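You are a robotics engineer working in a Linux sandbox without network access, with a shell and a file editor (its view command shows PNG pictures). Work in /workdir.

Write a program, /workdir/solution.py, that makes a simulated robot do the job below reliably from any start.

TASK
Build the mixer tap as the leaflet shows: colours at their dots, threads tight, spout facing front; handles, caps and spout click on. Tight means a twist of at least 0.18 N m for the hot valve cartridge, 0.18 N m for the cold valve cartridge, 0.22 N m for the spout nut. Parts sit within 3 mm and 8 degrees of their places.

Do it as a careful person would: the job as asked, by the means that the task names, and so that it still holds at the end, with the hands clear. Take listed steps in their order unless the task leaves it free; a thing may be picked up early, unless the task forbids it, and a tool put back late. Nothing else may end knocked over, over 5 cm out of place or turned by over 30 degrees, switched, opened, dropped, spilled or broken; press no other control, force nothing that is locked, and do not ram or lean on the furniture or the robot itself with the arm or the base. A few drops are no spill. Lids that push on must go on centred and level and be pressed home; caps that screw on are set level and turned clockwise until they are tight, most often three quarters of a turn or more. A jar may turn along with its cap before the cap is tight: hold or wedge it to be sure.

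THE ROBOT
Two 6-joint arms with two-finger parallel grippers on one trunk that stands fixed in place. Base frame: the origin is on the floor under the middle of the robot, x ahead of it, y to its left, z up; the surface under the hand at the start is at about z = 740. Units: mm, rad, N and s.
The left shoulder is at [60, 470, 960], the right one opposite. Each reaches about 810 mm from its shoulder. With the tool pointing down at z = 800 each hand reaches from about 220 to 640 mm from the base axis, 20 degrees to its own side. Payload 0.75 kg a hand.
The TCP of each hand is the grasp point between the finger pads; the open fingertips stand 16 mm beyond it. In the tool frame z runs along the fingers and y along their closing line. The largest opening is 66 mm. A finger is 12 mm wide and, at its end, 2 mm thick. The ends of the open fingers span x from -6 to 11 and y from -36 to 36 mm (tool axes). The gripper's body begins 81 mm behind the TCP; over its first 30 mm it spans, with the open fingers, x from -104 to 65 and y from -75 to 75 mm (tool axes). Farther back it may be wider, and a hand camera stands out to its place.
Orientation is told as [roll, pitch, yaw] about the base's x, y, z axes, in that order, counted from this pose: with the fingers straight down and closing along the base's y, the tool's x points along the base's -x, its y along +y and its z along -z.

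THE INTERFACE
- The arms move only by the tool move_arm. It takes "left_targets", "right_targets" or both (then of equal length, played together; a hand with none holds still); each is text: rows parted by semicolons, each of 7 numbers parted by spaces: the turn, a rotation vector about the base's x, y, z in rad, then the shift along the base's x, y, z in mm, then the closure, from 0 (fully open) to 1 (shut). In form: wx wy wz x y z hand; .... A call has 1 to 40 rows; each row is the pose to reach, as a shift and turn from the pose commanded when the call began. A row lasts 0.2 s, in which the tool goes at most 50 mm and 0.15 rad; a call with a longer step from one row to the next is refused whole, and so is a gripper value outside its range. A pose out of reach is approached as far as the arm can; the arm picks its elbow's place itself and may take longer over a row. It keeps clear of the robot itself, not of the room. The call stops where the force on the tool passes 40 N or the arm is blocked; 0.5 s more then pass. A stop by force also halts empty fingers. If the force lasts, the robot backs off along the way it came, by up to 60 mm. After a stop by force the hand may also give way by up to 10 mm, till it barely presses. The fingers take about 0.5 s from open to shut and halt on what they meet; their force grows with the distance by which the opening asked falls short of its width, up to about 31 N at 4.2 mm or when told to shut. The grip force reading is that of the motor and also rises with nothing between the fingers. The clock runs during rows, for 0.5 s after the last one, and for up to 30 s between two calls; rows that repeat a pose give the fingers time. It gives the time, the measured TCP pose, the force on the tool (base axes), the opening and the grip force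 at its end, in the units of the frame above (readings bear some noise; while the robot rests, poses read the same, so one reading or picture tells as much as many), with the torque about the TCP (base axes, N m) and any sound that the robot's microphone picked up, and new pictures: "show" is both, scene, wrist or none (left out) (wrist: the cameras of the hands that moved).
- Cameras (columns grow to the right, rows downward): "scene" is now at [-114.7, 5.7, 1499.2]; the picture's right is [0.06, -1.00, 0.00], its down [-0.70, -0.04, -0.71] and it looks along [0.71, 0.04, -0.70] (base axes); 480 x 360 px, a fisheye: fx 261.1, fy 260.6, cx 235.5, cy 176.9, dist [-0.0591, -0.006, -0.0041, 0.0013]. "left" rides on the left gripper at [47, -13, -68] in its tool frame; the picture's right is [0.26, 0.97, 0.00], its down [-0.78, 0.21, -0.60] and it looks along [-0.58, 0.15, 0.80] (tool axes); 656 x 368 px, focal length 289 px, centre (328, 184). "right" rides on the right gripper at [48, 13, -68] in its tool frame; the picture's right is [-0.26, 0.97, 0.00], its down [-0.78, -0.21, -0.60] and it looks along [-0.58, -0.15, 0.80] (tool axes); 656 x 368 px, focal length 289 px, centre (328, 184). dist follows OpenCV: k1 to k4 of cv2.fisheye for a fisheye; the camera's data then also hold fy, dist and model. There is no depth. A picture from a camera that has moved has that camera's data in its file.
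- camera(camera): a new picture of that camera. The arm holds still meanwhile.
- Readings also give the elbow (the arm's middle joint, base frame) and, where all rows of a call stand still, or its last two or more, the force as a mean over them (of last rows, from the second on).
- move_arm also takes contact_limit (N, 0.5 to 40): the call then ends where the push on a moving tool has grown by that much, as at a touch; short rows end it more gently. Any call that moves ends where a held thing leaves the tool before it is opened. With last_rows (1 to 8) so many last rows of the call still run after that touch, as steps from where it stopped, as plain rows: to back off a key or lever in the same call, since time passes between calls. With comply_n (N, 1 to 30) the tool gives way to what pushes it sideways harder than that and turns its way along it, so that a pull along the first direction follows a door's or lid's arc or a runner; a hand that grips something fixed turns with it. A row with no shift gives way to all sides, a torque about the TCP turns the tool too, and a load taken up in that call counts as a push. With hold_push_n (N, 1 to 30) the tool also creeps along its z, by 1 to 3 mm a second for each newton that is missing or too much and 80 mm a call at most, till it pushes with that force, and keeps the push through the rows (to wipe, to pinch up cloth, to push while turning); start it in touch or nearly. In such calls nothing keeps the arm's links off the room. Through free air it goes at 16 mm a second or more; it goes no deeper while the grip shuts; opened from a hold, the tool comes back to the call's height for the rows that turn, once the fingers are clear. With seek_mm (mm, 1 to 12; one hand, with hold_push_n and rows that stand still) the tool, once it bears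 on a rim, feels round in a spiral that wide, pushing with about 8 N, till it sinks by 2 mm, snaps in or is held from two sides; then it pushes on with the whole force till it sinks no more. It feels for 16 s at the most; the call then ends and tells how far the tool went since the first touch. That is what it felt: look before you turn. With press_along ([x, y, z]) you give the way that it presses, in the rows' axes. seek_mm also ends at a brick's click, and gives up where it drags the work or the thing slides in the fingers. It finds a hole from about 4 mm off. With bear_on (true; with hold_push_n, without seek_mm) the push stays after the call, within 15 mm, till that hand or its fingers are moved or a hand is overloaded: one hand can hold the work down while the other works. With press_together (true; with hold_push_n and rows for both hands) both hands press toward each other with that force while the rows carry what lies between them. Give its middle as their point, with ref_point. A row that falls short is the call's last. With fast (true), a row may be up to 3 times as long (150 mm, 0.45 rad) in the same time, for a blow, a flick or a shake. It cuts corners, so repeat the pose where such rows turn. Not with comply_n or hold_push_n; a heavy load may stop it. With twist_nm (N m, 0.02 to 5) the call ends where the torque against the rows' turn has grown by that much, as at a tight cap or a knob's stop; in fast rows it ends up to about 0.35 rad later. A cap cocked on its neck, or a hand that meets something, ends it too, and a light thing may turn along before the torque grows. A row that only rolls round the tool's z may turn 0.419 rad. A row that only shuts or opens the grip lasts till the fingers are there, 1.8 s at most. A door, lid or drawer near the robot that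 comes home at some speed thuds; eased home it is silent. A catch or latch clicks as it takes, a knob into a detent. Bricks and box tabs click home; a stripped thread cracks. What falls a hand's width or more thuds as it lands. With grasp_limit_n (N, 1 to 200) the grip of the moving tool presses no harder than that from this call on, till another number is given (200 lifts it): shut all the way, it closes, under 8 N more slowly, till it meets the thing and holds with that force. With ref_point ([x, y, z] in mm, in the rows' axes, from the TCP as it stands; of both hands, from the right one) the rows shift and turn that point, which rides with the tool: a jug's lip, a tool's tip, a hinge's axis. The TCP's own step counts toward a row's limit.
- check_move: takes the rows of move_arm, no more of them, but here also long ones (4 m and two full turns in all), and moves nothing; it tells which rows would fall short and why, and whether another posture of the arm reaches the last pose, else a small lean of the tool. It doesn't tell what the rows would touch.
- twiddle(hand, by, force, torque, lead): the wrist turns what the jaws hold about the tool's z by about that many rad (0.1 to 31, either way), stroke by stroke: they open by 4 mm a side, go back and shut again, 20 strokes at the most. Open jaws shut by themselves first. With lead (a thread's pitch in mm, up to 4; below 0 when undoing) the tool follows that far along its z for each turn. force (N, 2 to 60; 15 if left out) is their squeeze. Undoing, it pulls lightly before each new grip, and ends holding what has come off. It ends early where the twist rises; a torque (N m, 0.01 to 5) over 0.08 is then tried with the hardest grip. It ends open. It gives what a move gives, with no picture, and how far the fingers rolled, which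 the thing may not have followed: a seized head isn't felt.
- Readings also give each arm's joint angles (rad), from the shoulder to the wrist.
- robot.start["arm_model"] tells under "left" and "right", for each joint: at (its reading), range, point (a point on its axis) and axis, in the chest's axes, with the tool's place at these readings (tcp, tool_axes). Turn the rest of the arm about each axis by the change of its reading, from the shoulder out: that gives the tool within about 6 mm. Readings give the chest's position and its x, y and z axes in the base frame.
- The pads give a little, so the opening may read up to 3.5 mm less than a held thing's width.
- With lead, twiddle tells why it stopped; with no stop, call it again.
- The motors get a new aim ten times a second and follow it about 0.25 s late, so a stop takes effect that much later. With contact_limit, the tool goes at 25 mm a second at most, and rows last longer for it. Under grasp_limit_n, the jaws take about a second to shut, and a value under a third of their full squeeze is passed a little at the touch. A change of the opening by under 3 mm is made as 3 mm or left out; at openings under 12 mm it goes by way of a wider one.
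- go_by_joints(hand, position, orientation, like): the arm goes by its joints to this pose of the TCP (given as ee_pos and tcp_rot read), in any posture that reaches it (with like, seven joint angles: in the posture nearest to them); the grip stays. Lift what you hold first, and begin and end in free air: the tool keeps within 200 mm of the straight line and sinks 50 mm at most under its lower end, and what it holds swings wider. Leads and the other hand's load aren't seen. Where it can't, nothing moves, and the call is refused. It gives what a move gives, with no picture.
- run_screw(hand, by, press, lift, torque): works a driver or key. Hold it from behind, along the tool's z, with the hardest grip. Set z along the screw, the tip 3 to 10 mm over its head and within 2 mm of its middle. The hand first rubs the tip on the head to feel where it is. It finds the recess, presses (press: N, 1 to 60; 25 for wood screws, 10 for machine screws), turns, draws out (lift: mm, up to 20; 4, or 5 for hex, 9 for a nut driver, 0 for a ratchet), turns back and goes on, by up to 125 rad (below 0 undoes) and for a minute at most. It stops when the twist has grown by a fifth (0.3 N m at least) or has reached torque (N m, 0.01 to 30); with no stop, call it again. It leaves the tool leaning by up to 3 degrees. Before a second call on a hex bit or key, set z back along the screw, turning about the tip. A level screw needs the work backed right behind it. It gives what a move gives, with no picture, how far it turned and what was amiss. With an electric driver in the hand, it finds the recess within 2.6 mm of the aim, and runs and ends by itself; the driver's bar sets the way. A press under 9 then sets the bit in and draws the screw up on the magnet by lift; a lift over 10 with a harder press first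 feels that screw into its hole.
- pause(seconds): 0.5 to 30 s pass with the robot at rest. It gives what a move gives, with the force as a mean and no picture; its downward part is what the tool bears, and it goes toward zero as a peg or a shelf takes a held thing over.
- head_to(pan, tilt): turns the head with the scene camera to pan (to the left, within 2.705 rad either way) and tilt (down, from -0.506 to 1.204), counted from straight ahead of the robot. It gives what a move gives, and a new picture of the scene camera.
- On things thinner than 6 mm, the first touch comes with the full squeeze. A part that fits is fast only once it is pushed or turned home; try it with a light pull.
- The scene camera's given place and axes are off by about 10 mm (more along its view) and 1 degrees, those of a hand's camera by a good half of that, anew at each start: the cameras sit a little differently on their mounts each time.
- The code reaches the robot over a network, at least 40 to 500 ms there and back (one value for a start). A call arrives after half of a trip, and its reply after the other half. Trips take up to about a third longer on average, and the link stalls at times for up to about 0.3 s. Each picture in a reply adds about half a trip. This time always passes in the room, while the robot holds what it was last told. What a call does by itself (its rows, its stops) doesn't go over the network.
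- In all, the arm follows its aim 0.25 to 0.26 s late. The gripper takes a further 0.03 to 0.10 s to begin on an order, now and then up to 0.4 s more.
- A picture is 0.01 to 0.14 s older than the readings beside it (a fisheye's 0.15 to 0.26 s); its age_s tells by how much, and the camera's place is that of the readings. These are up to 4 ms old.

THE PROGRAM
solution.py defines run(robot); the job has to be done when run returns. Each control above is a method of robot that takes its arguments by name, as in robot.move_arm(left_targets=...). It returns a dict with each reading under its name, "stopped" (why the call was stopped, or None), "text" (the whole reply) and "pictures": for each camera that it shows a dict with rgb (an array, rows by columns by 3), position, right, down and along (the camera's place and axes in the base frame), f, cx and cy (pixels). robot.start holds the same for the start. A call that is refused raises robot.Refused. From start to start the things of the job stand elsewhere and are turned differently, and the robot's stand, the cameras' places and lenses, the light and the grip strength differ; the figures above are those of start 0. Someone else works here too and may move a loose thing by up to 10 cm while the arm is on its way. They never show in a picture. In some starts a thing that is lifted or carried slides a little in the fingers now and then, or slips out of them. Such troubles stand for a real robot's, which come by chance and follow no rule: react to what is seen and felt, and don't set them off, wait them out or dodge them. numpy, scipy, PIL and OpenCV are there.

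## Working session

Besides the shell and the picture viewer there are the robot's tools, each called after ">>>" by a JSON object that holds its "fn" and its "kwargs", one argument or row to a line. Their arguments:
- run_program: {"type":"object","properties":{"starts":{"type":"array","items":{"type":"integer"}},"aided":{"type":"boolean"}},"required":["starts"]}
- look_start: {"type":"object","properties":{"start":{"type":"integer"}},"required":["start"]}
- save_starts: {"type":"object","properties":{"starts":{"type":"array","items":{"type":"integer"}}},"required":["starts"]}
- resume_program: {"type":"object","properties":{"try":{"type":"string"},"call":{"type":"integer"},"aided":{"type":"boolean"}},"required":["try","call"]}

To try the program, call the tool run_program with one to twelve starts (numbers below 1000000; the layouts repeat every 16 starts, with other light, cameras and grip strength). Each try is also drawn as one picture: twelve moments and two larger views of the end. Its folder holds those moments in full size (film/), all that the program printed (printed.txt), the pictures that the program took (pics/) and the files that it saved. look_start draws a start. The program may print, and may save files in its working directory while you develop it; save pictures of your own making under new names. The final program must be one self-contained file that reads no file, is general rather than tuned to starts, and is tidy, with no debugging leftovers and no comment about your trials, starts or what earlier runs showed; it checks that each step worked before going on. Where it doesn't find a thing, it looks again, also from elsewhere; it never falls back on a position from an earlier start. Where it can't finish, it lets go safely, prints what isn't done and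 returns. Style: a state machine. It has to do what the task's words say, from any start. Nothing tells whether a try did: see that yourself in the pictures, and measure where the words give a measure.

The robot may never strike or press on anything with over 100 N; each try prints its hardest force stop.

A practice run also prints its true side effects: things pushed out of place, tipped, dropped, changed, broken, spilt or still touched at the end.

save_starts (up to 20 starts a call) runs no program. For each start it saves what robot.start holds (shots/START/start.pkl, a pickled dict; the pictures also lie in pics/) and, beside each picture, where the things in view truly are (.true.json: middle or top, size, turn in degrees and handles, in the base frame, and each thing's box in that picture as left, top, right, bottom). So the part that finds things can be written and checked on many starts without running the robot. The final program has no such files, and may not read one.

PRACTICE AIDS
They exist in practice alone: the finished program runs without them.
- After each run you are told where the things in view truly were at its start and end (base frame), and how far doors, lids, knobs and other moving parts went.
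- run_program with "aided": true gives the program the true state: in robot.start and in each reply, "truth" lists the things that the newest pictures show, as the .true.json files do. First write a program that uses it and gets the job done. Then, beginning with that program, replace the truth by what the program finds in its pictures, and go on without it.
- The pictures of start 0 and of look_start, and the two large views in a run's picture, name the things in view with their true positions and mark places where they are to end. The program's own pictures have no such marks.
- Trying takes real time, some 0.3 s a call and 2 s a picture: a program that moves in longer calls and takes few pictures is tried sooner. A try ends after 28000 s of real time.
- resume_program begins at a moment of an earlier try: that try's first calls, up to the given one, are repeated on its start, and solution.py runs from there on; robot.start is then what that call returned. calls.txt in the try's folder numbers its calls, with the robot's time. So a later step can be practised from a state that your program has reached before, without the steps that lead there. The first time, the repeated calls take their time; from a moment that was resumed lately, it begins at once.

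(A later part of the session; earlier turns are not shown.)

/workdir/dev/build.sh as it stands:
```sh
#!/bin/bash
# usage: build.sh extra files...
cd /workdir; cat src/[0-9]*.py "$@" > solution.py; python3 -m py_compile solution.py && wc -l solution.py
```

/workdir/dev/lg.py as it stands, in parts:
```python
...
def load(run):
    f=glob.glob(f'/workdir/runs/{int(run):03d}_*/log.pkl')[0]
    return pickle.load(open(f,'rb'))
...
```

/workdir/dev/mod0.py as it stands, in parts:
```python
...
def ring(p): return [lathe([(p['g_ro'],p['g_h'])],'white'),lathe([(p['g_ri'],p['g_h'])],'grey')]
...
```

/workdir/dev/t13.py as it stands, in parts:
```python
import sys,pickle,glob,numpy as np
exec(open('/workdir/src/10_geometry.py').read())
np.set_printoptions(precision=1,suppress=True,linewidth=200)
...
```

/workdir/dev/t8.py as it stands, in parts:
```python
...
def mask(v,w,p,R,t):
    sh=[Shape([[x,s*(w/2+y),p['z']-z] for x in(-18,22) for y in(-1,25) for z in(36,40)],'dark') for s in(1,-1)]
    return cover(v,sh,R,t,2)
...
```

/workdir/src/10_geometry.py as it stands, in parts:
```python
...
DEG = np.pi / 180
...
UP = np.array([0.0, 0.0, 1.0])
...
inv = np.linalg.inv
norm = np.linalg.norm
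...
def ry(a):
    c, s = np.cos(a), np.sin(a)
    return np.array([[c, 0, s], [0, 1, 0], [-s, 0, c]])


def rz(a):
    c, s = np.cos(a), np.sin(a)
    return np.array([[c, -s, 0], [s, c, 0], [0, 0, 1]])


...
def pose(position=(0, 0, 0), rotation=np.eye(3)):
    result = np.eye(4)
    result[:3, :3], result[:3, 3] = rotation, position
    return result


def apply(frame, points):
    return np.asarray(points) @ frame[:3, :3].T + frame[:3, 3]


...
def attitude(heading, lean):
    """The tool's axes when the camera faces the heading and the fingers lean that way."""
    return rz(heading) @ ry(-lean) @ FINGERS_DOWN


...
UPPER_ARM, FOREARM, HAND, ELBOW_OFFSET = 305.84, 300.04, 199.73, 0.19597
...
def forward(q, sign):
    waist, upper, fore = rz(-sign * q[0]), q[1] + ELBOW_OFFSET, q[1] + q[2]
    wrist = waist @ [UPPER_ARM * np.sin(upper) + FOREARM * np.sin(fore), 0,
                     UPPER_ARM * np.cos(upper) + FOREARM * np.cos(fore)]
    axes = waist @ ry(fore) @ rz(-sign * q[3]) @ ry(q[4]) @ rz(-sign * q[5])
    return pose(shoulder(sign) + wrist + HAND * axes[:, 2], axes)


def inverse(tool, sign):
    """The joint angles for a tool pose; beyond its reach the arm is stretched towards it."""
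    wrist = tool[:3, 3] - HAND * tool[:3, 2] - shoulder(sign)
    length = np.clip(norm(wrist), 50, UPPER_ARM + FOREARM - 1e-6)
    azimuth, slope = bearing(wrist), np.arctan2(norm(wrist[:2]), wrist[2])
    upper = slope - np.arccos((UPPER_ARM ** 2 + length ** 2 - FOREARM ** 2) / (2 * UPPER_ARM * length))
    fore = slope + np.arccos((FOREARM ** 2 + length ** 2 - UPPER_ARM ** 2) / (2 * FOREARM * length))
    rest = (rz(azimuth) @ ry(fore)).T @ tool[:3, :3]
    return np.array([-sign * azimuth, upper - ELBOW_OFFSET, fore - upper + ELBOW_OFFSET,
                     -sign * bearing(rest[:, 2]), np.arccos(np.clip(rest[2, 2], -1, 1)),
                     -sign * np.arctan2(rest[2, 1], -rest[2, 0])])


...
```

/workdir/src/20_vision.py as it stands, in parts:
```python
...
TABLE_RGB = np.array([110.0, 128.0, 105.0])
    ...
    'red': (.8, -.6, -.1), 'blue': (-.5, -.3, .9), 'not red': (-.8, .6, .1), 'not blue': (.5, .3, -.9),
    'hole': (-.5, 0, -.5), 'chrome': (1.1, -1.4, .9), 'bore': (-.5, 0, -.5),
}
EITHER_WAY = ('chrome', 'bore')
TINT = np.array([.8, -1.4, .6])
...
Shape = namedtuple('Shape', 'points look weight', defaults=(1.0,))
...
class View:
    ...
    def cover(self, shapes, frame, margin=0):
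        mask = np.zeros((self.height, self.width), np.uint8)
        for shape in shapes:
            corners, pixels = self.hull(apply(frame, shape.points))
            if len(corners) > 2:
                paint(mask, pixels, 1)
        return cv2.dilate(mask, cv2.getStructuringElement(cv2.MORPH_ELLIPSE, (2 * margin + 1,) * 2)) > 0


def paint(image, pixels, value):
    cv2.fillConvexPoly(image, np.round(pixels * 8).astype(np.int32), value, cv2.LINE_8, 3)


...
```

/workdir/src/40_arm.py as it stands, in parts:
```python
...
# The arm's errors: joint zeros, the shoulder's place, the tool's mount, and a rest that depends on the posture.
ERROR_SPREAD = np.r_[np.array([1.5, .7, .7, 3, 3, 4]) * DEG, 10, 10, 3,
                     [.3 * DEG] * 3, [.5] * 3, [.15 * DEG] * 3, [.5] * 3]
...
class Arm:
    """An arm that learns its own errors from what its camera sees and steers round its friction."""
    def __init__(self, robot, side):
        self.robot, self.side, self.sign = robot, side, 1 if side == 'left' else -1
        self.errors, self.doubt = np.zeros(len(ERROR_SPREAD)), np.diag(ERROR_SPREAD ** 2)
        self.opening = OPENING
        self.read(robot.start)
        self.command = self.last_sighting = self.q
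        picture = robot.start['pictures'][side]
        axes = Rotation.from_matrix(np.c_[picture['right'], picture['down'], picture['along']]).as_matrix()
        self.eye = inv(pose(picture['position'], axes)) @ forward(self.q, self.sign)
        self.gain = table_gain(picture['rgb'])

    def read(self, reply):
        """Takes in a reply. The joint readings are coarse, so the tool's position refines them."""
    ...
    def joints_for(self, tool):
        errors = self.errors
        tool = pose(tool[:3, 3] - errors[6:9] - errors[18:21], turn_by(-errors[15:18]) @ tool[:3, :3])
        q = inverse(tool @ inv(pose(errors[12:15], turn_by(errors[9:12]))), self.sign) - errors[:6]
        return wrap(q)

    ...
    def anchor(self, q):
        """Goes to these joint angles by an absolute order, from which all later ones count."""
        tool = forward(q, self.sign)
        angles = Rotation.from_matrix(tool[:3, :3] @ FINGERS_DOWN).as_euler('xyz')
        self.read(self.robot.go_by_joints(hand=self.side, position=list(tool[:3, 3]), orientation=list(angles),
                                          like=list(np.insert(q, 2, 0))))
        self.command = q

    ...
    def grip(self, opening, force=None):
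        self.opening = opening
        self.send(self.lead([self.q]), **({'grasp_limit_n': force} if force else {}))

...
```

View /workdir/pics/m.png

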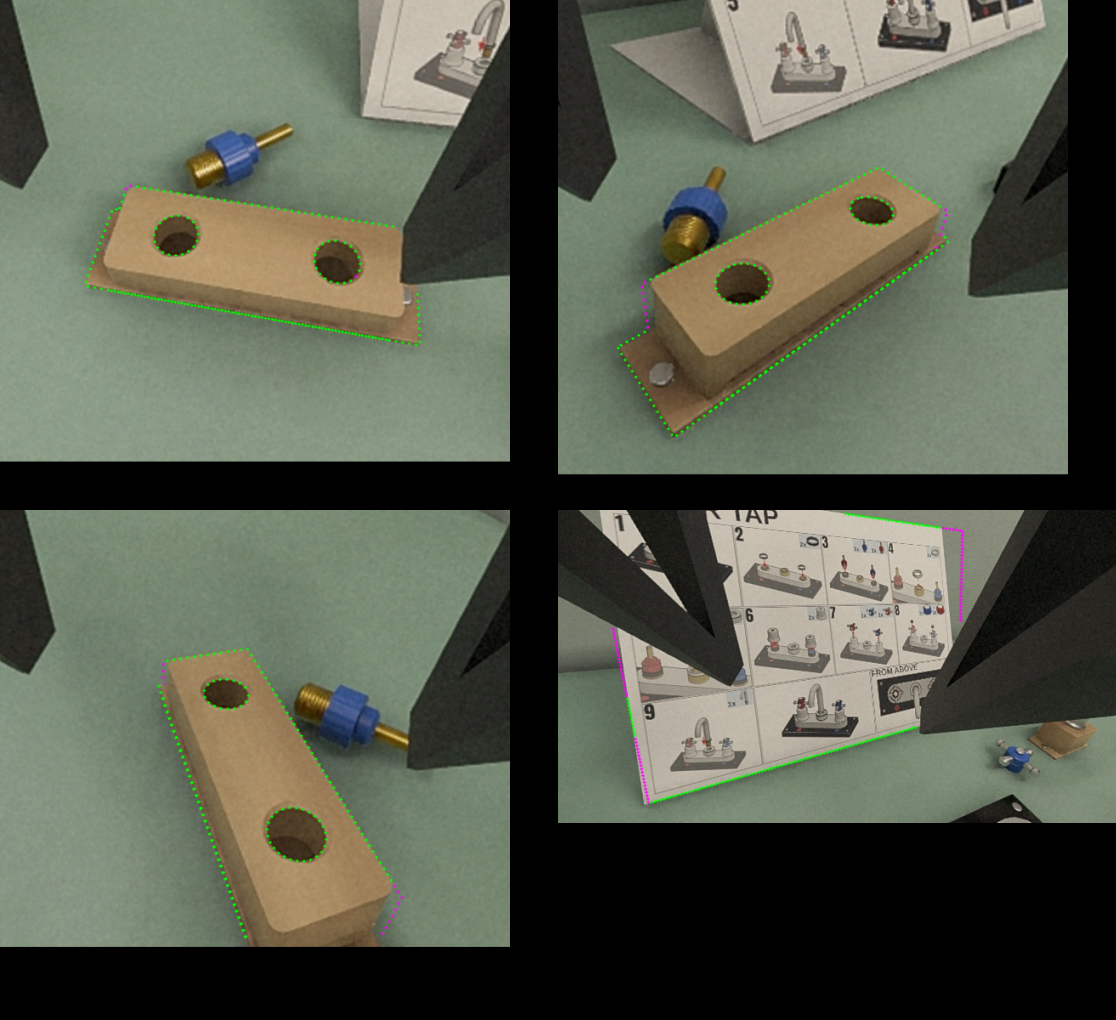

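```bash
cd /workdir && cat > src/30_models.py <<'E'
# ---------------------------------------------------------------- the things and the gripper

# A box with upright rounded edges, for keeping clear of: a cylinder if its half sizes are nil.
Solid = namedtuple('Solid', 'radius low high half_x half_y x y', defaults=(0, 0, 0, 0))

# A part is held at this height on its axis, that far above the fingers' lowest corner.
Grip = namedtuple('Grip', 'height depth width force')

# Symmetry counts the turns about its axis that leave a thing as it was; ROUND stands for any number.
Kind = namedtuple('Kind', 'hue shapes solids symmetry grip', defaults=(1, None))
ROUND = 36

PORT, PLATE_TOP, DECK_TOP, FLANGE_TOP, BOSS_TOP = 76.0, 18.4, 41.2, 46.7, 57.5
DOT_X = -41.9
SPOUT_IN_STAND = 13.0


def circle(radius, z, x=0.0, y=0.0, count=40):
    angles = np.arange(count) * 2 * np.pi / count
    return np.c_[x + radius * np.cos(angles), y + radius * np.sin(angles), np.full(count, z)]


def lathe(look, *profile, x=0.0, y=0.0, weight=1.0, count=40):
    return Shape(np.vstack([circle(radius, z, x, y, count) for radius, z in profile]), look, weight)


def prism(look, corners, *heights, weight=1.0):
    corners = np.array(corners, float)
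    parts = np.arange(10)[:, None, None] / 10
    rim = (corners * (1 - parts) + np.roll(corners, -1, 0) * parts).reshape(-1, 2)
    return Shape(np.vstack([np.c_[rim, np.full(len(rim), z)] for z in heights]), look, weight)


def rectangle(x0, x1, y0, y1):
    return [(x0, y0), (x1, y0), (x1, y1), (x0, y1)]


def moved(shapes, frame):
    return [shape._replace(points=apply(frame, shape.points)) for shape in shapes]


def shell(solid):
    """A solid as a shape that only hides."""
    rim = circle(solid.radius + 1e-3, 0, count=16)[:, :2] @ rz(np.pi / 16)[:2, :2]
    rim += np.sign(rim) * [solid.half_x, solid.half_y] + [solid.x, solid.y]
    return Shape(np.vstack([np.c_[rim, np.full(16, z)] for z in (solid.low, solid.high)]), 'dark', 0)


def body():
    angles = np.arange(-4, 5) * np.pi / 8
    end = np.c_[28.16 * np.sin(angles), 76.36 + 28.16 * np.cos(angles)]
    deck = np.vstack([end, -end])
    shapes = [prism('dark', rectangle(-54.5, 49.2, -134.2, 134.2), 0, PLATE_TOP),
              *(lathe('light', (4.4, 20.7), x=x, y=y) for x in (DOT_X, 37.0) for y in (-121.8, 121.8)),
              *(lathe('dot', (8.2, 19.4), x=DOT_X, y=y) for y in (PORT, -PORT)),
              prism('dark', deck, PLATE_TOP, DECK_TOP, weight=0), prism('deck', deck, DECK_TOP)]
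    solids = [Solid(0, 0, PLATE_TOP + 2, 52, 134.2, -2.6), Solid(28.2, 0, DECK_TOP, 0, PORT)]
    for y, radius, top, collar in (PORT, 14.45, FLANGE_TOP, 11), (-PORT, 14.45, FLANGE_TOP, 11), (0, 16.76, BOSS_TOP, 11.7):
        shapes += [lathe('brass', (radius, DECK_TOP), (radius, top - .7), (radius - .7, top), y=y),
                   lathe('brass', (collar, top), (collar, top + 2.1), (collar - .6, top + 2.7), y=y)]
        solids.append(Solid(radius, 0, top, y=y))
    return Kind(None, shapes, solids)


def holder(length, foot, height, *holes):
    shapes = [prism('wood', rectangle(-20.3, 20.3, -foot, foot), 0, 1.8),
              prism('wood', rectangle(-20.3, 20.3, -length, length), 1.8, height),
              *(lathe('hole', (9.64, height), y=y) for y in holes)]
    return Kind('wood', shapes, [Solid(0, 0, 4, 20.3, foot), Solid(0, 0, height, 20.3, length)])


def cartridge(colour):
    shapes = [lathe('brass', (7.6, 0), (8.5, .9), (8.5, 15.6)), lathe(colour, (13.25, 15.6), (13.25, 28.3)),
              lathe(colour, (8.65, 28.3), (8.65, 35), (7.65, 36)), lathe('brass', (3.5, 36), (3.5, 60.4), (2.9, 61))]
    solids = [Solid(13.25, 15.6, 28.3), Solid(8.6, 0, 36), Solid(3.5, 36, 61)]
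    return Kind(colour, shapes, solids, ROUND, Grip(23, 4, 26.5, 31))


def handle(colour):
    spoke = [lathe('chrome', (4.1, 13), (4.1, 22.2), weight=.3, count=16),
             lathe('chrome', (5.6, 22.2), (5.6, 26.2), (3.6, 28), weight=.3, count=16)]
    shapes = [lathe(colour, (12.35, 0), (12.55, 22.4), (10.8, 24.6)), lathe('not ' + colour, (4.95, 27.5), (4.15, 29))]
    for quarter in range(4):
        shapes += moved(spoke, pose(17 * UP, rz(quarter * np.pi / 2) @ ry(np.pi / 2)))
    solids = [Solid(12.5, 0, 24.6), Solid(5, 24.6, 29), Solid(5, 12, 22, 23, 0), Solid(5, 12, 22, 0, 23)]
    return Kind(colour, shapes, solids, 4, Grip(19.5, 4.5, 25, 31))


def cap(colour):
    shapes = [lathe(colour, (9.38, 0), (9.38, 8.4), (8.04, 10.5)), lathe('white', (6.29, 10.8))]
    return Kind(colour, shapes, [Solid(9.4, 0, 10.8)], ROUND, Grip(5, 3, 18.8, 31))


def spout():
    bend, neck, angles = 40.8, 114.0, np.linspace(0, np.pi, 11)
    rings = [circle(10.1, 33.5, count=20), *(circle(10.1, 0, bend, count=20) @ ry(a) + [-bend, 0, neck] for a in angles),
             circle(10.1, 108, -2 * bend, count=20)]
    shapes = [lathe('light', (13, 31), (13, 32.5), (12, 33.5)),
              *(Shape(np.vstack(pair), 'chrome', .5) for pair in zip(rings, rings[1:]))]
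    solids = [Solid(10, 0, neck), Solid(13.5, 29, 34)]
    solids += [Solid(10, z - 8, z + 9, x=x) for x, _, z in (ring.mean(0) for ring in rings[2:-1])]
    return Kind(None, shapes, solids, 1, Grip(95, 7, 20.2, 31))


KINDS = {
    'body': body(), 'block': holder(63.5, 76, 26.5, -35, 35), 'stand': holder(27.7, 42.6, 41.5), 'spout': spout(),
    'leaflet': Kind(None, [], [Solid(0, 0, 290, 10, 215, 10)]),
    'seal': Kind('dark', [lathe('dark', (14.3, 0), (14.8, .5), (14.8, 5.96), (14.3, 6.46))],
                 [Solid(14.8, 0, 6.5)], ROUND, Grip(3.8, 2.5, 29.6, 4)),
    'gland ring': Kind('pale', [lathe('white', (16.75, 5.75)), lathe('grey', (12.44, 5.75))],
                       [Solid(16.75, 0, 5.75)], ROUND, Grip(3.6, 2.3, 33.5, 10)),
    'nut': Kind('pale', [lathe('steel', (20.55, 20.35)), lathe('hole', (9.64, 18.8))],
                [Solid(22, 0, 20.4)], ROUND, Grip(13, 5, 44, 24)),
    'shroud': Kind('pale', [lathe('steel', (17.45, 36.6), (4.75, 38.4)), lathe('hole', (4.75, 38.4))],
                   [Solid(22, 0, 12), Solid(19, 12, 38.4)], ROUND, Grip(26, 6, 37.5, 25)),
    **{f'{colour} {make.__name__}': make(colour) for colour in ('red', 'blue') for make in (cartridge, handle, cap)},
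}


def finger_points(lengths):
    """The corners of a finger's three-cornered sections, that far back from its tip."""
    tip = np.array([[-1.5, 0, 16], [8.4, 0, 16], [8.4, 1.6, 16]])
    taper = np.array([[-.349, .0925, -1], [.2025, .0925, -1], [.2025, .435, -1]])
    return tip + np.multiply.outer(lengths, taper)


def finger_shapes(width, length=40):
    points = np.vstack([*finger_points([0, length]), [-1.5, 1.6, 16]]) + [0, width / 2, 0]
    return [Shape(points * [1, side, 1], 'dark') for side in (1, -1)]


def finger_roots(width):
    return [prism('dark', rectangle(-18, 22, side * (width / 2 - 1), side * (width / 2 + 25)), -24, -20)
            for side in (1, -1)]


def crate(*spans):
    """Points on the faces of a box."""
    grid = np.stack(np.meshgrid(*(np.linspace(a, b, 2 + abs(b - a) // 17) for a, b in spans)), -1).reshape(-1, 3)
    return grid[((grid == grid.min(0)) | (grid == grid.max(0))).any(1)]


SECTIONS = finger_points(np.r_[0:24:4, 24:98:9])
FINGER = np.vstack([*SECTIONS, *(SECTIONS + np.roll(SECTIONS, 1, 1)) / 2])
HOUSING = np.vstack([crate((-32, 32), (-75, 75), (-111, -81)), crate((36, 66), (-32, 32), (-105, -55)),
                     crate((-104, -36), (-22, 22), (-150, -95)),
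                     *(circle(42, z, count=12) for z in range(-130, -231, -20))])


def pad_point(axes, depth):
    """The middle of the finger pad where it is that far above its lowest corner, in the tool's frame."""
    (near, far), (near_root, far_root) = finger_points([0, 40])[:, :2] * [1, 0, 1]
    rim = np.vstack([np.linspace(near_root, near, 41), np.linspace(far, far_root, 41)])
    height = rim @ axes[2]
    height -= height.min() + depth
    cuts = np.flatnonzero(np.diff(height > 0))
    return np.mean([rim[k] + (rim[k + 1] - rim[k]) * height[k] / (height[k] - height[k + 1]) for k in cuts], 0)


class Thing:
    """Something on the table, and where it is believed to be."""

    def __init__(self, name, place):
        self.name, self.kind, self.place = name, KINDS[name], place
        self.fitted = False

    @property
    def middle(self):
        return apply(self.place, self.kind.grip.height * UP if self.kind.grip else 20 * UP)

    def shapes(self, camera):
        """Its shapes in the base frame, those farthest from the camera first."""
        shapes = moved(self.kind.shapes, self.place)
        if self.kind.grip and len(shapes) > 2:
            shapes.sort(key=lambda shape: -norm(apply(camera, shape.points.mean(0))))
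        return shapes

    def shells(self):
        return moved([shell(solid) for solid in self.kind.solids], self.place)

    def distance(self, points):
        """How far each point lies outside the thing."""
        radius, low, high, half_x, half_y, x, y = np.array(self.kind.solids, float).T[:, :, None]
        local = ((points - self.place[:3, 3]) @ self.place[:3, :3]).T
        along, across = np.abs(local[0] - x) - half_x, np.abs(local[1] - y) - half_y
        aside = np.hypot(along.clip(0), across.clip(0)) + np.maximum(along, across).clip(max=0) - radius
        above = np.maximum(low - local[2], local[2] - high)
        return (np.hypot(aside.clip(0), above.clip(0)) + np.maximum(aside, above).clip(max=0)).min(0)
E
python3 - <<'E'
s=open('/workdir/src/20_vision.py').read()
s=s.replace("'bore': (-.5, 0, -.5),","'dot': (.4, 0, .4),").replace("('chrome', 'bore')","('chrome', 'dot')")
open('/workdir/src/20_vision.py','w').write(s)
E
cd dev; python3 - <<'E'
from core import *
print(len(FINGER),len(HOUSING),[pad_point(attitude(0,l*DEG),3) for l in (0,10,35,-35,-55,80)])
d=pickle.load(open('../shots/4/start.pkl','rb'));p=d['pictures']['scene'];print({k:v for k,v in p.items() if k!='rgb'}); print([k for k in d])
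E
```

```text
90 348 [array([ 3.23,  0.  , 13.  ]), array([ 3.56,  0.  , 13.81]), array([ 6.22,  0.  , 13.87]), array([ 0.27,  0.  , 13.58]), array([-1.49,  0.  , 10.79]), array([ 6.4,  0. , 16. ])]
{'position': array([-138.4,   22.9, 1474.7]), 'right': array([ 0.32, -0.95,  0.  ]), 'down': array([-0.83, -0.28, -0.48]), 'along': array([ 0.45,  0.15, -0.88]), 'f': 261.1, 'cx': 235.5, 'cy': 176.9, 'fy': 260.6, 'dist': array([-0.06, -0.01, -0.  ,  0.  ]), 'model': 'fisheye', 'age_s': 0.25}
['stopped', 'text', 'clock', 'left_ee_pos', 'left_tcp_rot', 'left_wrist_force', 'left_torque', 'left_width', 'left_gripper_force', 'left_joint angles', 'left_elbow', 'right_ee_pos', 'right_tcp_rot', 'right_wrist_force', 'right_torque', 'right_width', 'right_gripper_force', 'right_joint angles', 'right_elbow', 'chest position', 'chest axes', 'head pan, tilt', 'pictures', 'arm_model']
```

```bash
cd /workdir && python3 - <<'E'
s=open('src/30_models.py').read()
old=s[s.index("    (near, far), (near_root"):s.index("    cuts = np.flatnonzero")]
new='''    rim = finger_points([0, 20])[[0, 0, 1, 1, 0], [0, 1, 1, 0, 0]] * [1, 0, 1]
    height = rim @ axes[2]
    height -= height[:2].min() + depth
'''
s=s.replace(old,new)
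open('src/30_models.py','w').write(s)
s=open('src/20_vision.py').read()
s=s.replace('''def paint(image''','''class FisheyeView(View):
    """The head camera's picture."""

    def __init__(self, picture, gain):
        super().__init__(picture, gain)
        self.focal, self.distortion = np.array([picture['f'], picture['fy']]), np.array(picture['dist'])

    def project(self, points):
        off_axis = norm(points[..., :2], axis=-1, keepdims=True) + 1e-9
        angle = np.arctan2(off_axis, points[..., 2:])
        angle = angle * np.polyval([*self.distortion[::-1], 1], angle ** 2)
        return points[..., :2] / off_axis * angle * self.focal + self.centre


def camera_of(picture):
    """Takes the base frame to the axes of the camera that took the picture."""
    axes = Rotation.from_matrix(np.c_[picture['right'], picture['down'], picture['along']]).as_matrix()
    return inv(pose(picture['position'], axes))


def hues(rgb):
    """Masks of the colours that things have, in a picture whose table has its usual colour."""
    red, green, blue = cv2.GaussianBlur(rgb, (0, 0), 1.0).transpose(2, 0, 1) + 4
    light = (red + green + blue) / TABLE_RGB.sum()
    masks = {'red': (red > 1.65 * green) & (blue > .6 * green), 'blue': (blue > 1.25 * green) & (blue > 1.5 * red)}
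    masks['wood'] = (red > 1.12 * green) & (blue < .8 * green) & ~masks['red']
    masks['pale'] = (red + blue > 1.84 * green) & (light > .55) & ~(masks['red'] | masks['blue'] | masks['wood'])
    masks['dark'] = (light < .42) & ~(masks['red'] | masks['blue'])
    return masks


def blobs(mask, least):
    """The connected patches of a mask with at least so many pixels, the largest first."""
    _, labels, stats, _ = cv2.connectedComponentsWithStats(mask.astype(np.uint8))
    areas = stats[:, cv2.CC_STAT_AREA]
    return [labels == label for label in np.argsort(-areas) if label and areas[label] >= least]


def morph(mask, operation, size):
    disc = cv2.getStructuringElement(cv2.MORPH_ELLIPSE, (size, size))
    return cv2.morphologyEx(mask.astype(np.uint8), operation, disc) > 0


def paint(image''')
s=s.replace("return cv2.dilate(mask, cv2.getStructuringElement(cv2.MORPH_ELLIPSE, (2 * margin + 1,) * 2)) > 0","return morph(mask, cv2.MORPH_DILATE, 2 * margin + 1)")
open('src/20_vision.py','w').write(s)

s=open('src/10_geometry.py').read()
s=s.replace('''def inverse(tool''','''def forearm(q, sign):
    """Points along the underside of the forearm, in the tool's frame."""
    towards_elbow = (rz(sign * q[5]) @ ry(-q[4]) @ rz(sign * q[3])) @ -UP
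    return np.outer(np.arange(30, FOREARM, 20), towards_elbow) - HAND * UP - 45 * forward(q, sign)[2, :3]


def inverse(tool''')
open('src/10_geometry.py','w').write(s)

s=open('src/40_arm.py').read()
s=s.replace("np.r_[np.array([1.5, .7, .7, 3, 3, 4]) * DEG, 10, 10, 3,","np.r_[np.array([2.5, .7, .7, 3, 3, 4]) * DEG, 20, 20, 3,")
s=s.replace('''        axes = Rotation.from_matrix(np.c_[picture['right'], picture['down'], picture['along']]).as_matrix()
        self.eye = inv(pose(picture['position'], axes)) @ forward(self.q, self.sign)
''','''        self.eye = camera_of(picture) @ forward(self.q, self.sign)
''')
open('src/40_arm.py','w').write(s)
E
cat > dev/e6.py <<'E'
def main(r):
    A = [Arm(r, 'left'), Arm(r, 'right')]
    for a in A: a.anchor(a.joints_for(pose([170, 690 * a.sign, 1080], attitude(a.sign * 1.1, 0))))
    r.head_to(pan=0, tilt=.9)
E
dev/build.sh dev/debug.py dev/e6.py
```

```text
834 solution.py
```

>>> {"fn": "run_program", "kwargs": {
  "starts": [0,1,2,3,5,6,7,8,9,10,13,14],
  "aided": true
}}

```text
start 0: the program ran to its end; ended at 8 s after 3 calls; force stops 0; side effects: none; picture: runs/027_start0/film.png
truly, at the start (base frame, mm): valve seal middle [314.0, 230.0, 743.0], turned -159.0 degrees; chrome shroud middle [598.0, 248.0, 759.0], turned -87.0 degrees; valve seal middle [335.0, 144.0, 743.0], turned 151.0 degrees; chrome shroud middle [291.0, -142.0, 759.0], turned -52.0 degrees; nylon gland ring middle [474.0, 325.0, 743.0], turned 135.0 degrees; spout nut middle [617.0, -309.0, 750.0], turned -172.0 degrees; swan neck spout middle [539.0, -210.0, 835.0], turned -90.0 degrees; hot valve cartridge middle [645.0, 377.0, 753.0], turned 123.0 degrees; cold valve cartridge middle [414.0, 149.0, 757.0], turned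 141.0 degrees; hot cross handle middle [644.0, 101.0, 755.0], turned -165.0 degrees; cold cross handle middle [334.0, -47.0, 755.0], turned 126.0 degrees; cold index cap middle [370.0, 92.0, 746.0], turned -59.0 degrees
truly, at the end (base frame, mm): valve seal middle [314.0, 230.0, 743.0], turned -159.0 degrees; chrome shroud middle [598.0, 248.0, 759.0], turned -87.0 degrees; valve seal middle [335.0, 144.0, 743.0], turned 151.0 degrees; chrome shroud middle [291.0, -142.0, 759.0], turned -52.0 degrees; nylon gland ring middle [474.0, 325.0, 743.0], turned 135.0 degrees; spout nut middle [617.0, -309.0, 750.0], turned -172.0 degrees; swan neck spout middle [539.0, -210.0, 835.0], turned -90.0 degrees; hot valve cartridge middle [645.0, 377.0, 753.0], turned 123.0 degrees; cold valve cartridge middle [414.0, 149.0, 757.0], turned 141.0 degrees; hot cross handle middle [644.0, 101.0, 755.0], turned -165.0 degrees; cold cross handle middle [334.0, -47.0, 755.0], turned 126.0 degrees; cold index cap middle [370.0, 92.0, 746.0], turned -59.0 degrees
real 4 cpu 0 calls 3

start 1: the program ran to its end; ended at 8 s after 3 calls; force stops 0; side effects: none; picture: runs/027_start1/film.png
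truly, at the start (base frame, mm): valve seal middle [601.0, -165.0, 743.0], turned 35.0 degrees; chrome shroud middle [371.0, -180.0, 759.0], turned 60.0 degrees; valve seal middle [345.0, -57.0, 743.0], turned -18.0 degrees; chrome shroud middle [626.0, -240.0, 759.0], turned -161.0 degrees; nylon gland ring middle [337.0, -379.0, 743.0], turned 126.0 degrees; spout nut middle [496.0, -343.0, 750.0], turned -104.0 degrees; swan neck spout middle [539.0, -460.0, 835.0], turned -90.0 degrees; hot valve cartridge middle [324.0, 174.0, 753.0], turned 149.0 degrees; cold valve cartridge middle [263.0, 84.0, 753.0], turned -32.0 degrees; hot cross handle middle [435.0, 252.0, 755.0], turned 9.0 degrees; cold cross handle middle [602.0, -363.0, 755.0], turned 38.0 degrees; hot index cap middle [294.0, -110.0, 746.0], turned 22.0 degrees; cold index cap middle [669.0, -352.0, 746.0], turned 79.0 degrees
truly, at the end (base frame, mm): chrome shroud middle [371.0, -180.0, 759.0], turned 60.0 degrees; valve seal middle [345.0, -57.0, 743.0], turned -18.0 degrees; chrome shroud middle [626.0, -240.0, 759.0], turned -161.0 degrees; nylon gland ring middle [337.0, -379.0, 743.0], turned 126.0 degrees; spout nut middle [496.0, -343.0, 750.0], turned -104.0 degrees; swan neck spout middle [539.0, -460.0, 835.0], turned -90.0 degrees; hot valve cartridge middle [324.0, 174.0, 753.0], turned 149.0 degrees; cold valve cartridge middle [263.0, 84.0, 753.0], turned -32.0 degrees; hot cross handle middle [435.0, 252.0, 755.0], turned 9.0 degrees; cold cross handle middle [602.0, -363.0, 755.0], turned 38.0 degrees; hot index cap middle [294.0, -110.0, 746.0], turned 22.0 degrees
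real 5 cpu 0 calls 3

start 2: the program ran to its end; ended at 8 s after 3 calls; force stops 0; side effects: none; picture: runs/027_start2/film.png
truly, at the start (base frame, mm): valve seal middle [429.0, 345.0, 743.0], turned 142.0 degrees; chrome shroud middle [647.0, 362.0, 759.0], turned -46.0 degrees; valve seal middle [427.0, -137.0, 743.0], turned 47.0 degrees; chrome shroud middle [370.0, -253.0, 759.0], turned 178.0 degrees; nylon gland ring middle [520.0, -179.0, 743.0], turned -3.0 degrees; spout nut middle [698.0, -201.0, 750.0], turned -91.0 degrees; swan neck spout middle [539.0, -260.0, 835.0], turned -90.0 degrees; hot valve cartridge middle [444.0, 434.0, 753.0], turned 127.0 degrees; cold valve cartridge middle [506.0, 208.0, 753.0], turned 150.0 degrees; hot cross handle middle [333.0, 201.0, 755.0], turned -49.0 degrees; cold cross handle middle [283.0, -227.0, 755.0], turned -32.0 degrees; hot index cap middle [590.0, 57.0, 746.0], turned -103.0 degrees; cold index cap middle [599.0, -54.0, 746.0], turned -41.0 degrees
truly, at the end (base frame, mm): valve seal middle [429.0, 345.0, 743.0], turned 142.0 degrees; chrome shroud middle [647.0, 362.0, 759.0], turned -46.0 degrees; valve seal middle [427.0, -137.0, 743.0], turned 47.0 degrees; chrome shroud middle [370.0, -253.0, 759.0], turned 178.0 degrees; nylon gland ring middle [520.0, -179.0, 743.0], turned -3.0 degrees; spout nut middle [698.0, -201.0, 750.0], turned -91.0 degrees; swan neck spout middle [539.0, -260.0, 835.0], turned -90.0 degrees; hot valve cartridge middle [444.0, 434.0, 753.0], turned 127.0 degrees; cold valve cartridge middle [506.0, 208.0, 753.0], turned 150.0 degrees; hot cross handle middle [333.0, 201.0, 755.0], turned -49.0 degrees; cold cross handle middle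 [283.0, -227.0, 755.0], turned -32.0 degrees; hot index cap middle [590.0, 57.0, 746.0], turned -103.0 degrees
real 5 cpu 0 calls 3

start 3: the program ran to its end; ended at 7 s after 3 calls; force stops 0; side effects: none; picture: runs/027_start3/film.png
truly, at the start (base frame, mm): valve seal middle [289.0, 185.0, 743.0], turned 174.0 degrees; chrome shroud middle [312.0, 5.0, 759.0], turned -98.0 degrees; valve seal middle [393.0, 41.0, 743.0], turned 17.0 degrees; chrome shroud middle [427.0, -182.0, 759.0], turned -141.0 degrees; nylon gland ring middle [419.0, 288.0, 743.0], turned -18.0 degrees; spout nut middle [367.0, 149.0, 750.0], turned -75.0 degrees; swan neck spout middle [539.0, -260.0, 835.0], turned -90.0 degrees; hot valve cartridge middle [595.0, 383.0, 753.0], turned 85.0 degrees; cold valve cartridge middle [577.0, 21.0, 753.0], turned 3.0 degrees; hot cross handle middle [624.0, 150.0, 755.0], turned -142.0 degrees; cold cross handle middle [287.0, -266.0, 755.0], turned -20.0 degrees; hot index cap middle [627.0, 225.0, 746.0], turned -112.0 degrees; cold index cap middle [527.0, -165.0, 746.0], turned 125.0 degrees
truly, at the end (base frame, mm): valve seal middle [289.0, 185.0, 743.0], turned 174.0 degrees; chrome shroud middle [312.0, 5.0, 759.0], turned -98.0 degrees; valve seal middle [393.0, 41.0, 743.0], turned 17.0 degrees; chrome shroud middle [427.0, -182.0, 759.0], turned -141.0 degrees; nylon gland ring middle [419.0, 288.0, 743.0], turned -18.0 degrees; spout nut middle [367.0, 149.0, 750.0], turned -75.0 degrees; swan neck spout middle [539.0, -260.0, 835.0], turned -90.0 degrees; hot valve cartridge middle [595.0, 383.0, 753.0], turned 85.0 degrees; cold valve cartridge middle [577.0, 21.0, 753.0], turned 3.0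 degrees; hot cross handle middle [624.0, 150.0, 755.0], turned -142.0 degrees; cold cross handle middle [287.0, -266.0, 755.0], turned -20.0 degrees; hot index cap middle [627.0, 225.0, 746.0], turned -112.0 degrees
real 5 cpu 0 calls 3

start 5: the program ran to its end; ended at 8 s after 3 calls; force stops 0; side effects: none; picture: runs/027_start5/film.png
truly, at the start (base frame, mm): chrome shroud middle [367.0, 87.0, 759.0], turned -93.0 degrees; chrome shroud middle [462.0, -120.0, 759.0], turned -122.0 degrees; nylon gland ring middle [566.0, 31.0, 743.0], turned -162.0 degrees; spout nut middle [297.0, 71.0, 750.0], turned -52.0 degrees; swan neck spout middle [539.0, -210.0, 835.0], turned -90.0 degrees; hot valve cartridge middle [323.0, 330.0, 753.0], turned -32.0 degrees; cold valve cartridge middle [646.0, 146.0, 753.0], turned 145.0 degrees; hot cross handle middle [638.0, 375.0, 755.0], turned 45.0 degrees; cold cross handle middle [326.0, -154.0, 755.0], turned -151.0 degrees; cold index cap middle [624.0, 75.0, 746.0], turned 43.0 degrees
truly, at the end (base frame, mm): chrome shroud middle [367.0, 87.0, 759.0], turned -93.0 degrees; chrome shroud middle [462.0, -120.0, 759.0], turned -122.0 degrees; spout nut middle [297.0, 71.0, 750.0], turned -52.0 degrees; swan neck spout middle [539.0, -210.0, 835.0], turned -90.0 degrees; hot valve cartridge middle [323.0, 330.0, 753.0], turned -32.0 degrees; cold valve cartridge middle [646.0, 146.0, 753.0], turned 145.0 degrees; hot cross handle middle [638.0, 375.0, 755.0], turned 45.0 degrees; cold cross handle middle [326.0, -154.0, 755.0], turned -151.0 degrees; cold index cap middle [624.0, 75.0, 746.0], turned 43.0 degrees
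real 5 cpu 0 calls 3

start 6: the program ran to its end; ended at 7 s after 3 calls; force stops 0; side effects: none; picture: runs/027_start6/film.png
truly, at the start (base frame, mm): valve seal middle [573.0, 165.0, 743.0], turned -28.0 degrees; chrome shroud middle [439.0, 282.0, 759.0], turned 96.0 degrees; chrome shroud middle [482.0, -199.0, 759.0], turned 45.0 degrees; nylon gland ring middle [368.0, 86.0, 743.0], turned -171.0 degrees; spout nut middle [645.0, 105.0, 750.0], turned 173.0 degrees; swan neck spout middle [539.0, -310.0, 835.0], turned -90.0 degrees; hot valve cartridge middle [308.0, 104.0, 753.0], turned -139.0 degrees; cold valve cartridge middle [372.0, 219.0, 753.0], turned 75.0 degrees; hot cross handle middle [667.0, 306.0, 755.0], turned 137.0 degrees; cold cross handle middle [287.0, -253.0, 755.0], turned 136.0 degrees; hot index cap middle [589.0, -6.0, 746.0], turned -49.0 degrees; cold index cap middle [623.0, -420.0, 746.0], turned 91.0 degrees
truly, at the end (base frame, mm): valve seal middle [573.0, 165.0, 743.0], turned -28.0 degrees; chrome shroud middle [439.0, 282.0, 759.0], turned 96.0 degrees; chrome shroud middle [482.0, -199.0, 759.0], turned 45.0 degrees; nylon gland ring middle [368.0, 86.0, 743.0], turned -171.0 degrees; spout nut middle [645.0, 105.0, 750.0], turned 173.0 degrees; swan neck spout middle [539.0, -310.0, 835.0], turned -90.0 degrees; hot valve cartridge middle [308.0, 104.0, 753.0], turned -139.0 degrees; cold valve cartridge middle [372.0, 219.0, 753.0], turned 75.0 degrees; hot cross handle middle [667.0, 306.0, 755.0], turned 137.0 degrees; cold cross handle middle [287.0, -253.0, 755.0], turned 136.0 degrees; hot index cap middle [589.0, -6.0, 746.0], turned -49.0 degrees
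real 5 cpu 0 calls 3

start 7: the program ran to its end; ended at 8 s after 3 calls; force stops 0; side effects: none; picture: runs/027_start7/film.png
truly, at the start (base frame, mm): chrome shroud middle [549.0, 184.0, 759.0], turned 38.0 degrees; valve seal middle [351.0, -116.0, 743.0], turned 22.0 degrees; chrome shroud middle [511.0, -94.0, 759.0], turned 134.0 degrees; nylon gland ring middle [572.0, 37.0, 743.0], turned -131.0 degrees; spout nut middle [587.0, -137.0, 750.0], turned 96.0 degrees; swan neck spout middle [489.0, -260.0, 835.0], turned -90.0 degrees; hot valve cartridge middle [319.0, 97.0, 753.0], turned 3.0 degrees; cold valve cartridge middle [298.0, 259.0, 753.0], turned -9.0 degrees; hot cross handle middle [282.0, 388.0, 755.0], turned 84.0 degrees; cold cross handle middle [425.0, -155.0, 755.0], turned 180.0 degrees; cold index cap middle [393.0, -232.0, 746.0], turned -34.0 degrees
truly, at the end (base frame, mm): chrome shroud middle [549.0, 184.0, 759.0], turned 38.0 degrees; valve seal middle [351.0, -116.0, 743.0], turned 22.0 degrees; chrome shroud middle [511.0, -94.0, 759.0], turned 134.0 degrees; nylon gland ring middle [572.0, 37.0, 743.0], turned -131.0 degrees; spout nut middle [587.0, -137.0, 750.0], turned 96.0 degrees; swan neck spout middle [489.0, -260.0, 835.0], turned -90.0 degrees; hot valve cartridge middle [319.0, 97.0, 753.0], turned 3.0 degrees; cold valve cartridge middle [298.0, 259.0, 753.0], turned -9.0 degrees; hot cross handle middle [282.0, 388.0, 755.0], turned 84.0 degrees; cold cross handle middle [425.0, -155.0, 755.0], turned 180.0 degrees
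real 5 cpu 0 calls 3

start 8: the program ran to its end; ended at 8 s after 3 calls; force stops 0; side effects: none; picture: runs/027_start8/film.png
truly, at the start (base frame, mm): valve seal middle [584.0, 195.0, 743.0], turned -36.0 degrees; chrome shroud middle [242.0, 140.0, 759.0], turned 46.0 degrees; valve seal middle [430.0, -160.0, 743.0], turned 127.0 degrees; chrome shroud middle [298.0, -33.0, 759.0], turned -75.0 degrees; spout nut middle [558.0, 5.0, 750.0], turned -59.0 degrees; swan neck spout middle [489.0, -210.0, 835.0], turned -90.0 degrees; hot valve cartridge middle [323.0, 76.0, 753.0], turned 7.0 degrees; cold valve cartridge middle [579.0, 116.0, 753.0], turned -58.0 degrees; hot cross handle middle [391.0, 322.0, 755.0], turned 90.0 degrees; cold cross handle middle [443.0, -322.0, 755.0], turned 47.0 degrees; cold index cap middle [356.0, 234.0, 746.0], turned 159.0 degrees; leaflet middle [729.0, 127.0, 873.0], turned -89.0 degrees
truly, at the end (base frame, mm): valve seal middle [584.0, 195.0, 743.0], turned -36.0 degrees; chrome shroud middle [242.0, 140.0, 759.0], turned 46.0 degrees; chrome shroud middle [298.0, -33.0, 759.0], turned -75.0 degrees; nylon gland ring middle [256.0, -98.0, 743.0], turned 71.0 degrees; spout nut middle [558.0, 5.0, 750.0], turned -59.0 degrees; swan neck spout middle [489.0, -210.0, 835.0], turned -90.0 degrees; hot valve cartridge middle [323.0, 76.0, 753.0], turned 7.0 degrees; cold valve cartridge middle [579.0, 116.0, 753.0], turned -58.0 degrees; hot cross handle middle [391.0, 322.0, 755.0], turned 90.0 degrees; cold cross handle middle [443.0, -322.0, 755.0], turned 47.0 degrees; cold index cap middle [356.0, 234.0, 746.0], turned 159.0 degrees
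real 5 cpu 0 calls 3

start 9: the program ran to its end; ended at 8 s after 3 calls; force stops 0; side effects: none; picture: runs/027_start9/film.png
truly, at the start (base frame, mm): chrome shroud middle [626.0, -31.0, 759.0], turned -50.0 degrees; valve seal middle [635.0, 113.0, 743.0], turned 175.0 degrees; chrome shroud middle [499.0, -105.0, 759.0], turned -11.0 degrees; nylon gland ring middle [326.0, -7.0, 743.0], turned 14.0 degrees; spout nut middle [572.0, 158.0, 750.0], turned -62.0 degrees; swan neck spout middle [539.0, -210.0, 835.0], turned -90.0 degrees; hot valve cartridge middle [392.0, 56.0, 753.0], turned -130.0 degrees; cold valve cartridge middle [537.0, 473.0, 753.0], turned -122.0 degrees; hot cross handle middle [411.0, 365.0, 755.0], turned 150.0 degrees; cold cross handle middle [369.0, -135.0, 755.0], turned 55.0 degrees; hot index cap middle [333.0, 341.0, 746.0], turned -170.0 degrees
truly, at the end (base frame, mm): chrome shroud middle [626.0, -31.0, 759.0], turned -50.0 degrees; valve seal middle [635.0, 113.0, 743.0], turned 175.0 degrees; chrome shroud middle [499.0, -105.0, 759.0], turned -11.0 degrees; spout nut middle [572.0, 158.0, 750.0], turned -62.0 degrees; swan neck spout middle [539.0, -210.0, 835.0], turned -90.0 degrees; hot valve cartridge middle [392.0, 56.0, 753.0], turned -130.0 degrees; cold valve cartridge middle [537.0, 473.0, 753.0], turned -122.0 degrees; hot cross handle middle [411.0, 365.0, 755.0], turned 150.0 degrees; cold cross handle middle [369.0, -135.0, 755.0], turned 55.0 degrees; hot index cap middle [333.0, 341.0, 746.0], turned -170.0 degrees
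real 5 cpu 0 calls 3

start 10: the program ran to its end; ended at 8 s after 3 calls; force stops 0; side effects: none; picture: runs/027_start10/film.png
truly, at the start (base frame, mm): valve seal middle [620.0, 137.0, 743.0], turned -10.0 degrees; chrome shroud middle [605.0, 361.0, 759.0], turned 114.0 degrees; valve seal middle [527.0, 192.0, 743.0], turned 78.0 degrees; chrome shroud middle [514.0, -117.0, 759.0], turned -17.0 degrees; nylon gland ring middle [588.0, -25.0, 743.0], turned 145.0 degrees; spout nut middle [412.0, -265.0, 750.0], turned -78.0 degrees; swan neck spout middle [489.0, -210.0, 835.0], turned -90.0 degrees; hot valve cartridge middle [589.0, 84.0, 753.0], turned 106.0 degrees; hot cross handle middle [296.0, 258.0, 755.0], turned -56.0 degrees; cold cross handle middle [290.0, -123.0, 755.0], turned 117.0 degrees; cold index cap middle [303.0, 147.0, 746.0], turned -46.0 degrees
truly, at the end (base frame, mm): valve seal middle [620.0, 137.0, 743.0], turned -10.0 degrees; chrome shroud middle [605.0, 361.0, 759.0], turned 114.0 degrees; valve seal middle [527.0, 192.0, 743.0], turned 78.0 degrees; chrome shroud middle [514.0, -117.0, 759.0], turned -17.0 degrees; spout nut middle [412.0, -265.0, 750.0], turned -78.0 degrees; swan neck spout middle [489.0, -210.0, 835.0], turned -90.0 degrees; hot valve cartridge middle [589.0, 84.0, 753.0], turned 106.0 degrees; cold valve cartridge middle [563.0, 489.0, 753.0], turned -47.0 degrees; hot cross handle middle [296.0, 258.0, 755.0], turned -56.0 degrees; cold cross handle middle [290.0, -123.0, 755.0], turned 117.0 degrees; cold index cap middle [303.0, 147.0, 746.0], turned -46.0 degrees
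real 6 cpu 0 calls 3

start 13: the program ran to its end; ended at 8 s after 3 calls; force stops 0; side effects: none; picture: runs/027_start13/film.png
truly, at the start (base frame, mm): valve seal middle [505.0, -177.0, 743.0], turned -157.0 degrees; chrome shroud middle [365.0, 97.0, 759.0], turned -44.0 degrees; valve seal middle [305.0, -213.0, 743.0], turned 99.0 degrees; chrome shroud middle [474.0, -281.0, 759.0], turned 16.0 degrees; nylon gland ring middle [648.0, 129.0, 743.0], turned 132.0 degrees; spout nut middle [663.0, -112.0, 750.0], turned -142.0 degrees; swan neck spout middle [589.0, -310.0, 835.0], turned -90.0 degrees; hot valve cartridge middle [472.0, 368.0, 753.0], turned -177.0 degrees; cold valve cartridge middle [427.0, 195.0, 753.0], turned 94.0 degrees; hot cross handle middle [598.0, 405.0, 755.0], turned -8.0 degrees; cold cross handle middle [355.0, -95.0, 755.0], turned 118.0 degrees; hot index cap middle [517.0, 240.0, 746.0], turned -15.0 degrees; cold index cap middle [681.0, -242.0, 746.0], turned 48.0 degrees
truly, at the end (base frame, mm): chrome shroud middle [365.0, 97.0, 759.0], turned -44.0 degrees; chrome shroud middle [474.0, -281.0, 759.0], turned 16.0 degrees; nylon gland ring middle [648.0, 129.0, 743.0], turned 132.0 degrees; spout nut middle [663.0, -112.0, 750.0], turned -142.0 degrees; swan neck spout middle [589.0, -310.0, 835.0], turned -90.0 degrees; hot valve cartridge middle [472.0, 368.0, 753.0], turned -177.0 degrees; cold valve cartridge middle [427.0, 195.0, 753.0], turned 94.0 degrees; hot cross handle middle [598.0, 405.0, 755.0], turned -8.0 degrees; cold cross handle middle [355.0, -95.0, 755.0], turned 118.0 degrees; hot index cap middle [517.0, 240.0, 746.0], turned -15.0 degrees
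real 4 cpu 0 calls 3

start 14: the program ran to its end; ended at 8 s after 3 calls; force stops 0; side effects: none; picture: runs/027_start14/film.png
truly, at the start (base frame, mm): valve seal middle [400.0, 0.0, 743.0], turned 89.0 degrees; chrome shroud middle [610.0, -65.0, 759.0], turned -65.0 degrees; valve seal middle [570.0, -323.0, 743.0], turned 57.0 degrees; chrome shroud middle [579.0, -237.0, 759.0], turned -39.0 degrees; nylon gland ring middle [488.0, 150.0, 743.0], turned 107.0 degrees; spout nut middle [307.0, -151.0, 750.0], turned -124.0 degrees; swan neck spout middle [539.0, -460.0, 835.0], turned -90.0 degrees; hot valve cartridge middle [294.0, 51.0, 753.0], turned 46.0 degrees; cold valve cartridge middle [586.0, 15.0, 753.0], turned 168.0 degrees; hot cross handle middle [356.0, 258.0, 755.0], turned -152.0 degrees; cold cross handle middle [283.0, -244.0, 755.0], turned -36.0 degrees; hot index cap middle [366.0, -182.0, 746.0], turned 108.0 degrees; cold index cap middle [472.0, -392.0, 746.0], turned 178.0 degrees
truly, at the end (base frame, mm): valve seal middle [400.0, 0.0, 743.0], turned 89.0 degrees; chrome shroud middle [610.0, -65.0, 759.0], turned -65.0 degrees; chrome shroud middle [579.0, -237.0, 759.0], turned -39.0 degrees; nylon gland ring middle [488.0, 150.0, 743.0], turned 107.0 degrees; spout nut middle [307.0, -151.0, 750.0], turned -124.0 degrees; swan neck spout middle [539.0, -460.0, 835.0], turned -90.0 degrees; hot valve cartridge middle [294.0, 51.0, 753.0], turned 46.0 degrees; cold valve cartridge middle [586.0, 15.0, 753.0], turned 168.0 degrees; hot cross handle middle [356.0, 258.0, 755.0], turned -152.0 degrees; cold cross handle middle [283.0, -244.0, 755.0], turned -36.0 degrees; hot index cap middle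 [366.0, -182.0, 746.0], turned 108.0 degrees; cold index cap middle [472.0, -392.0, 746.0], turned 178.0 degrees
real 5 cpu 0 calls 3
```

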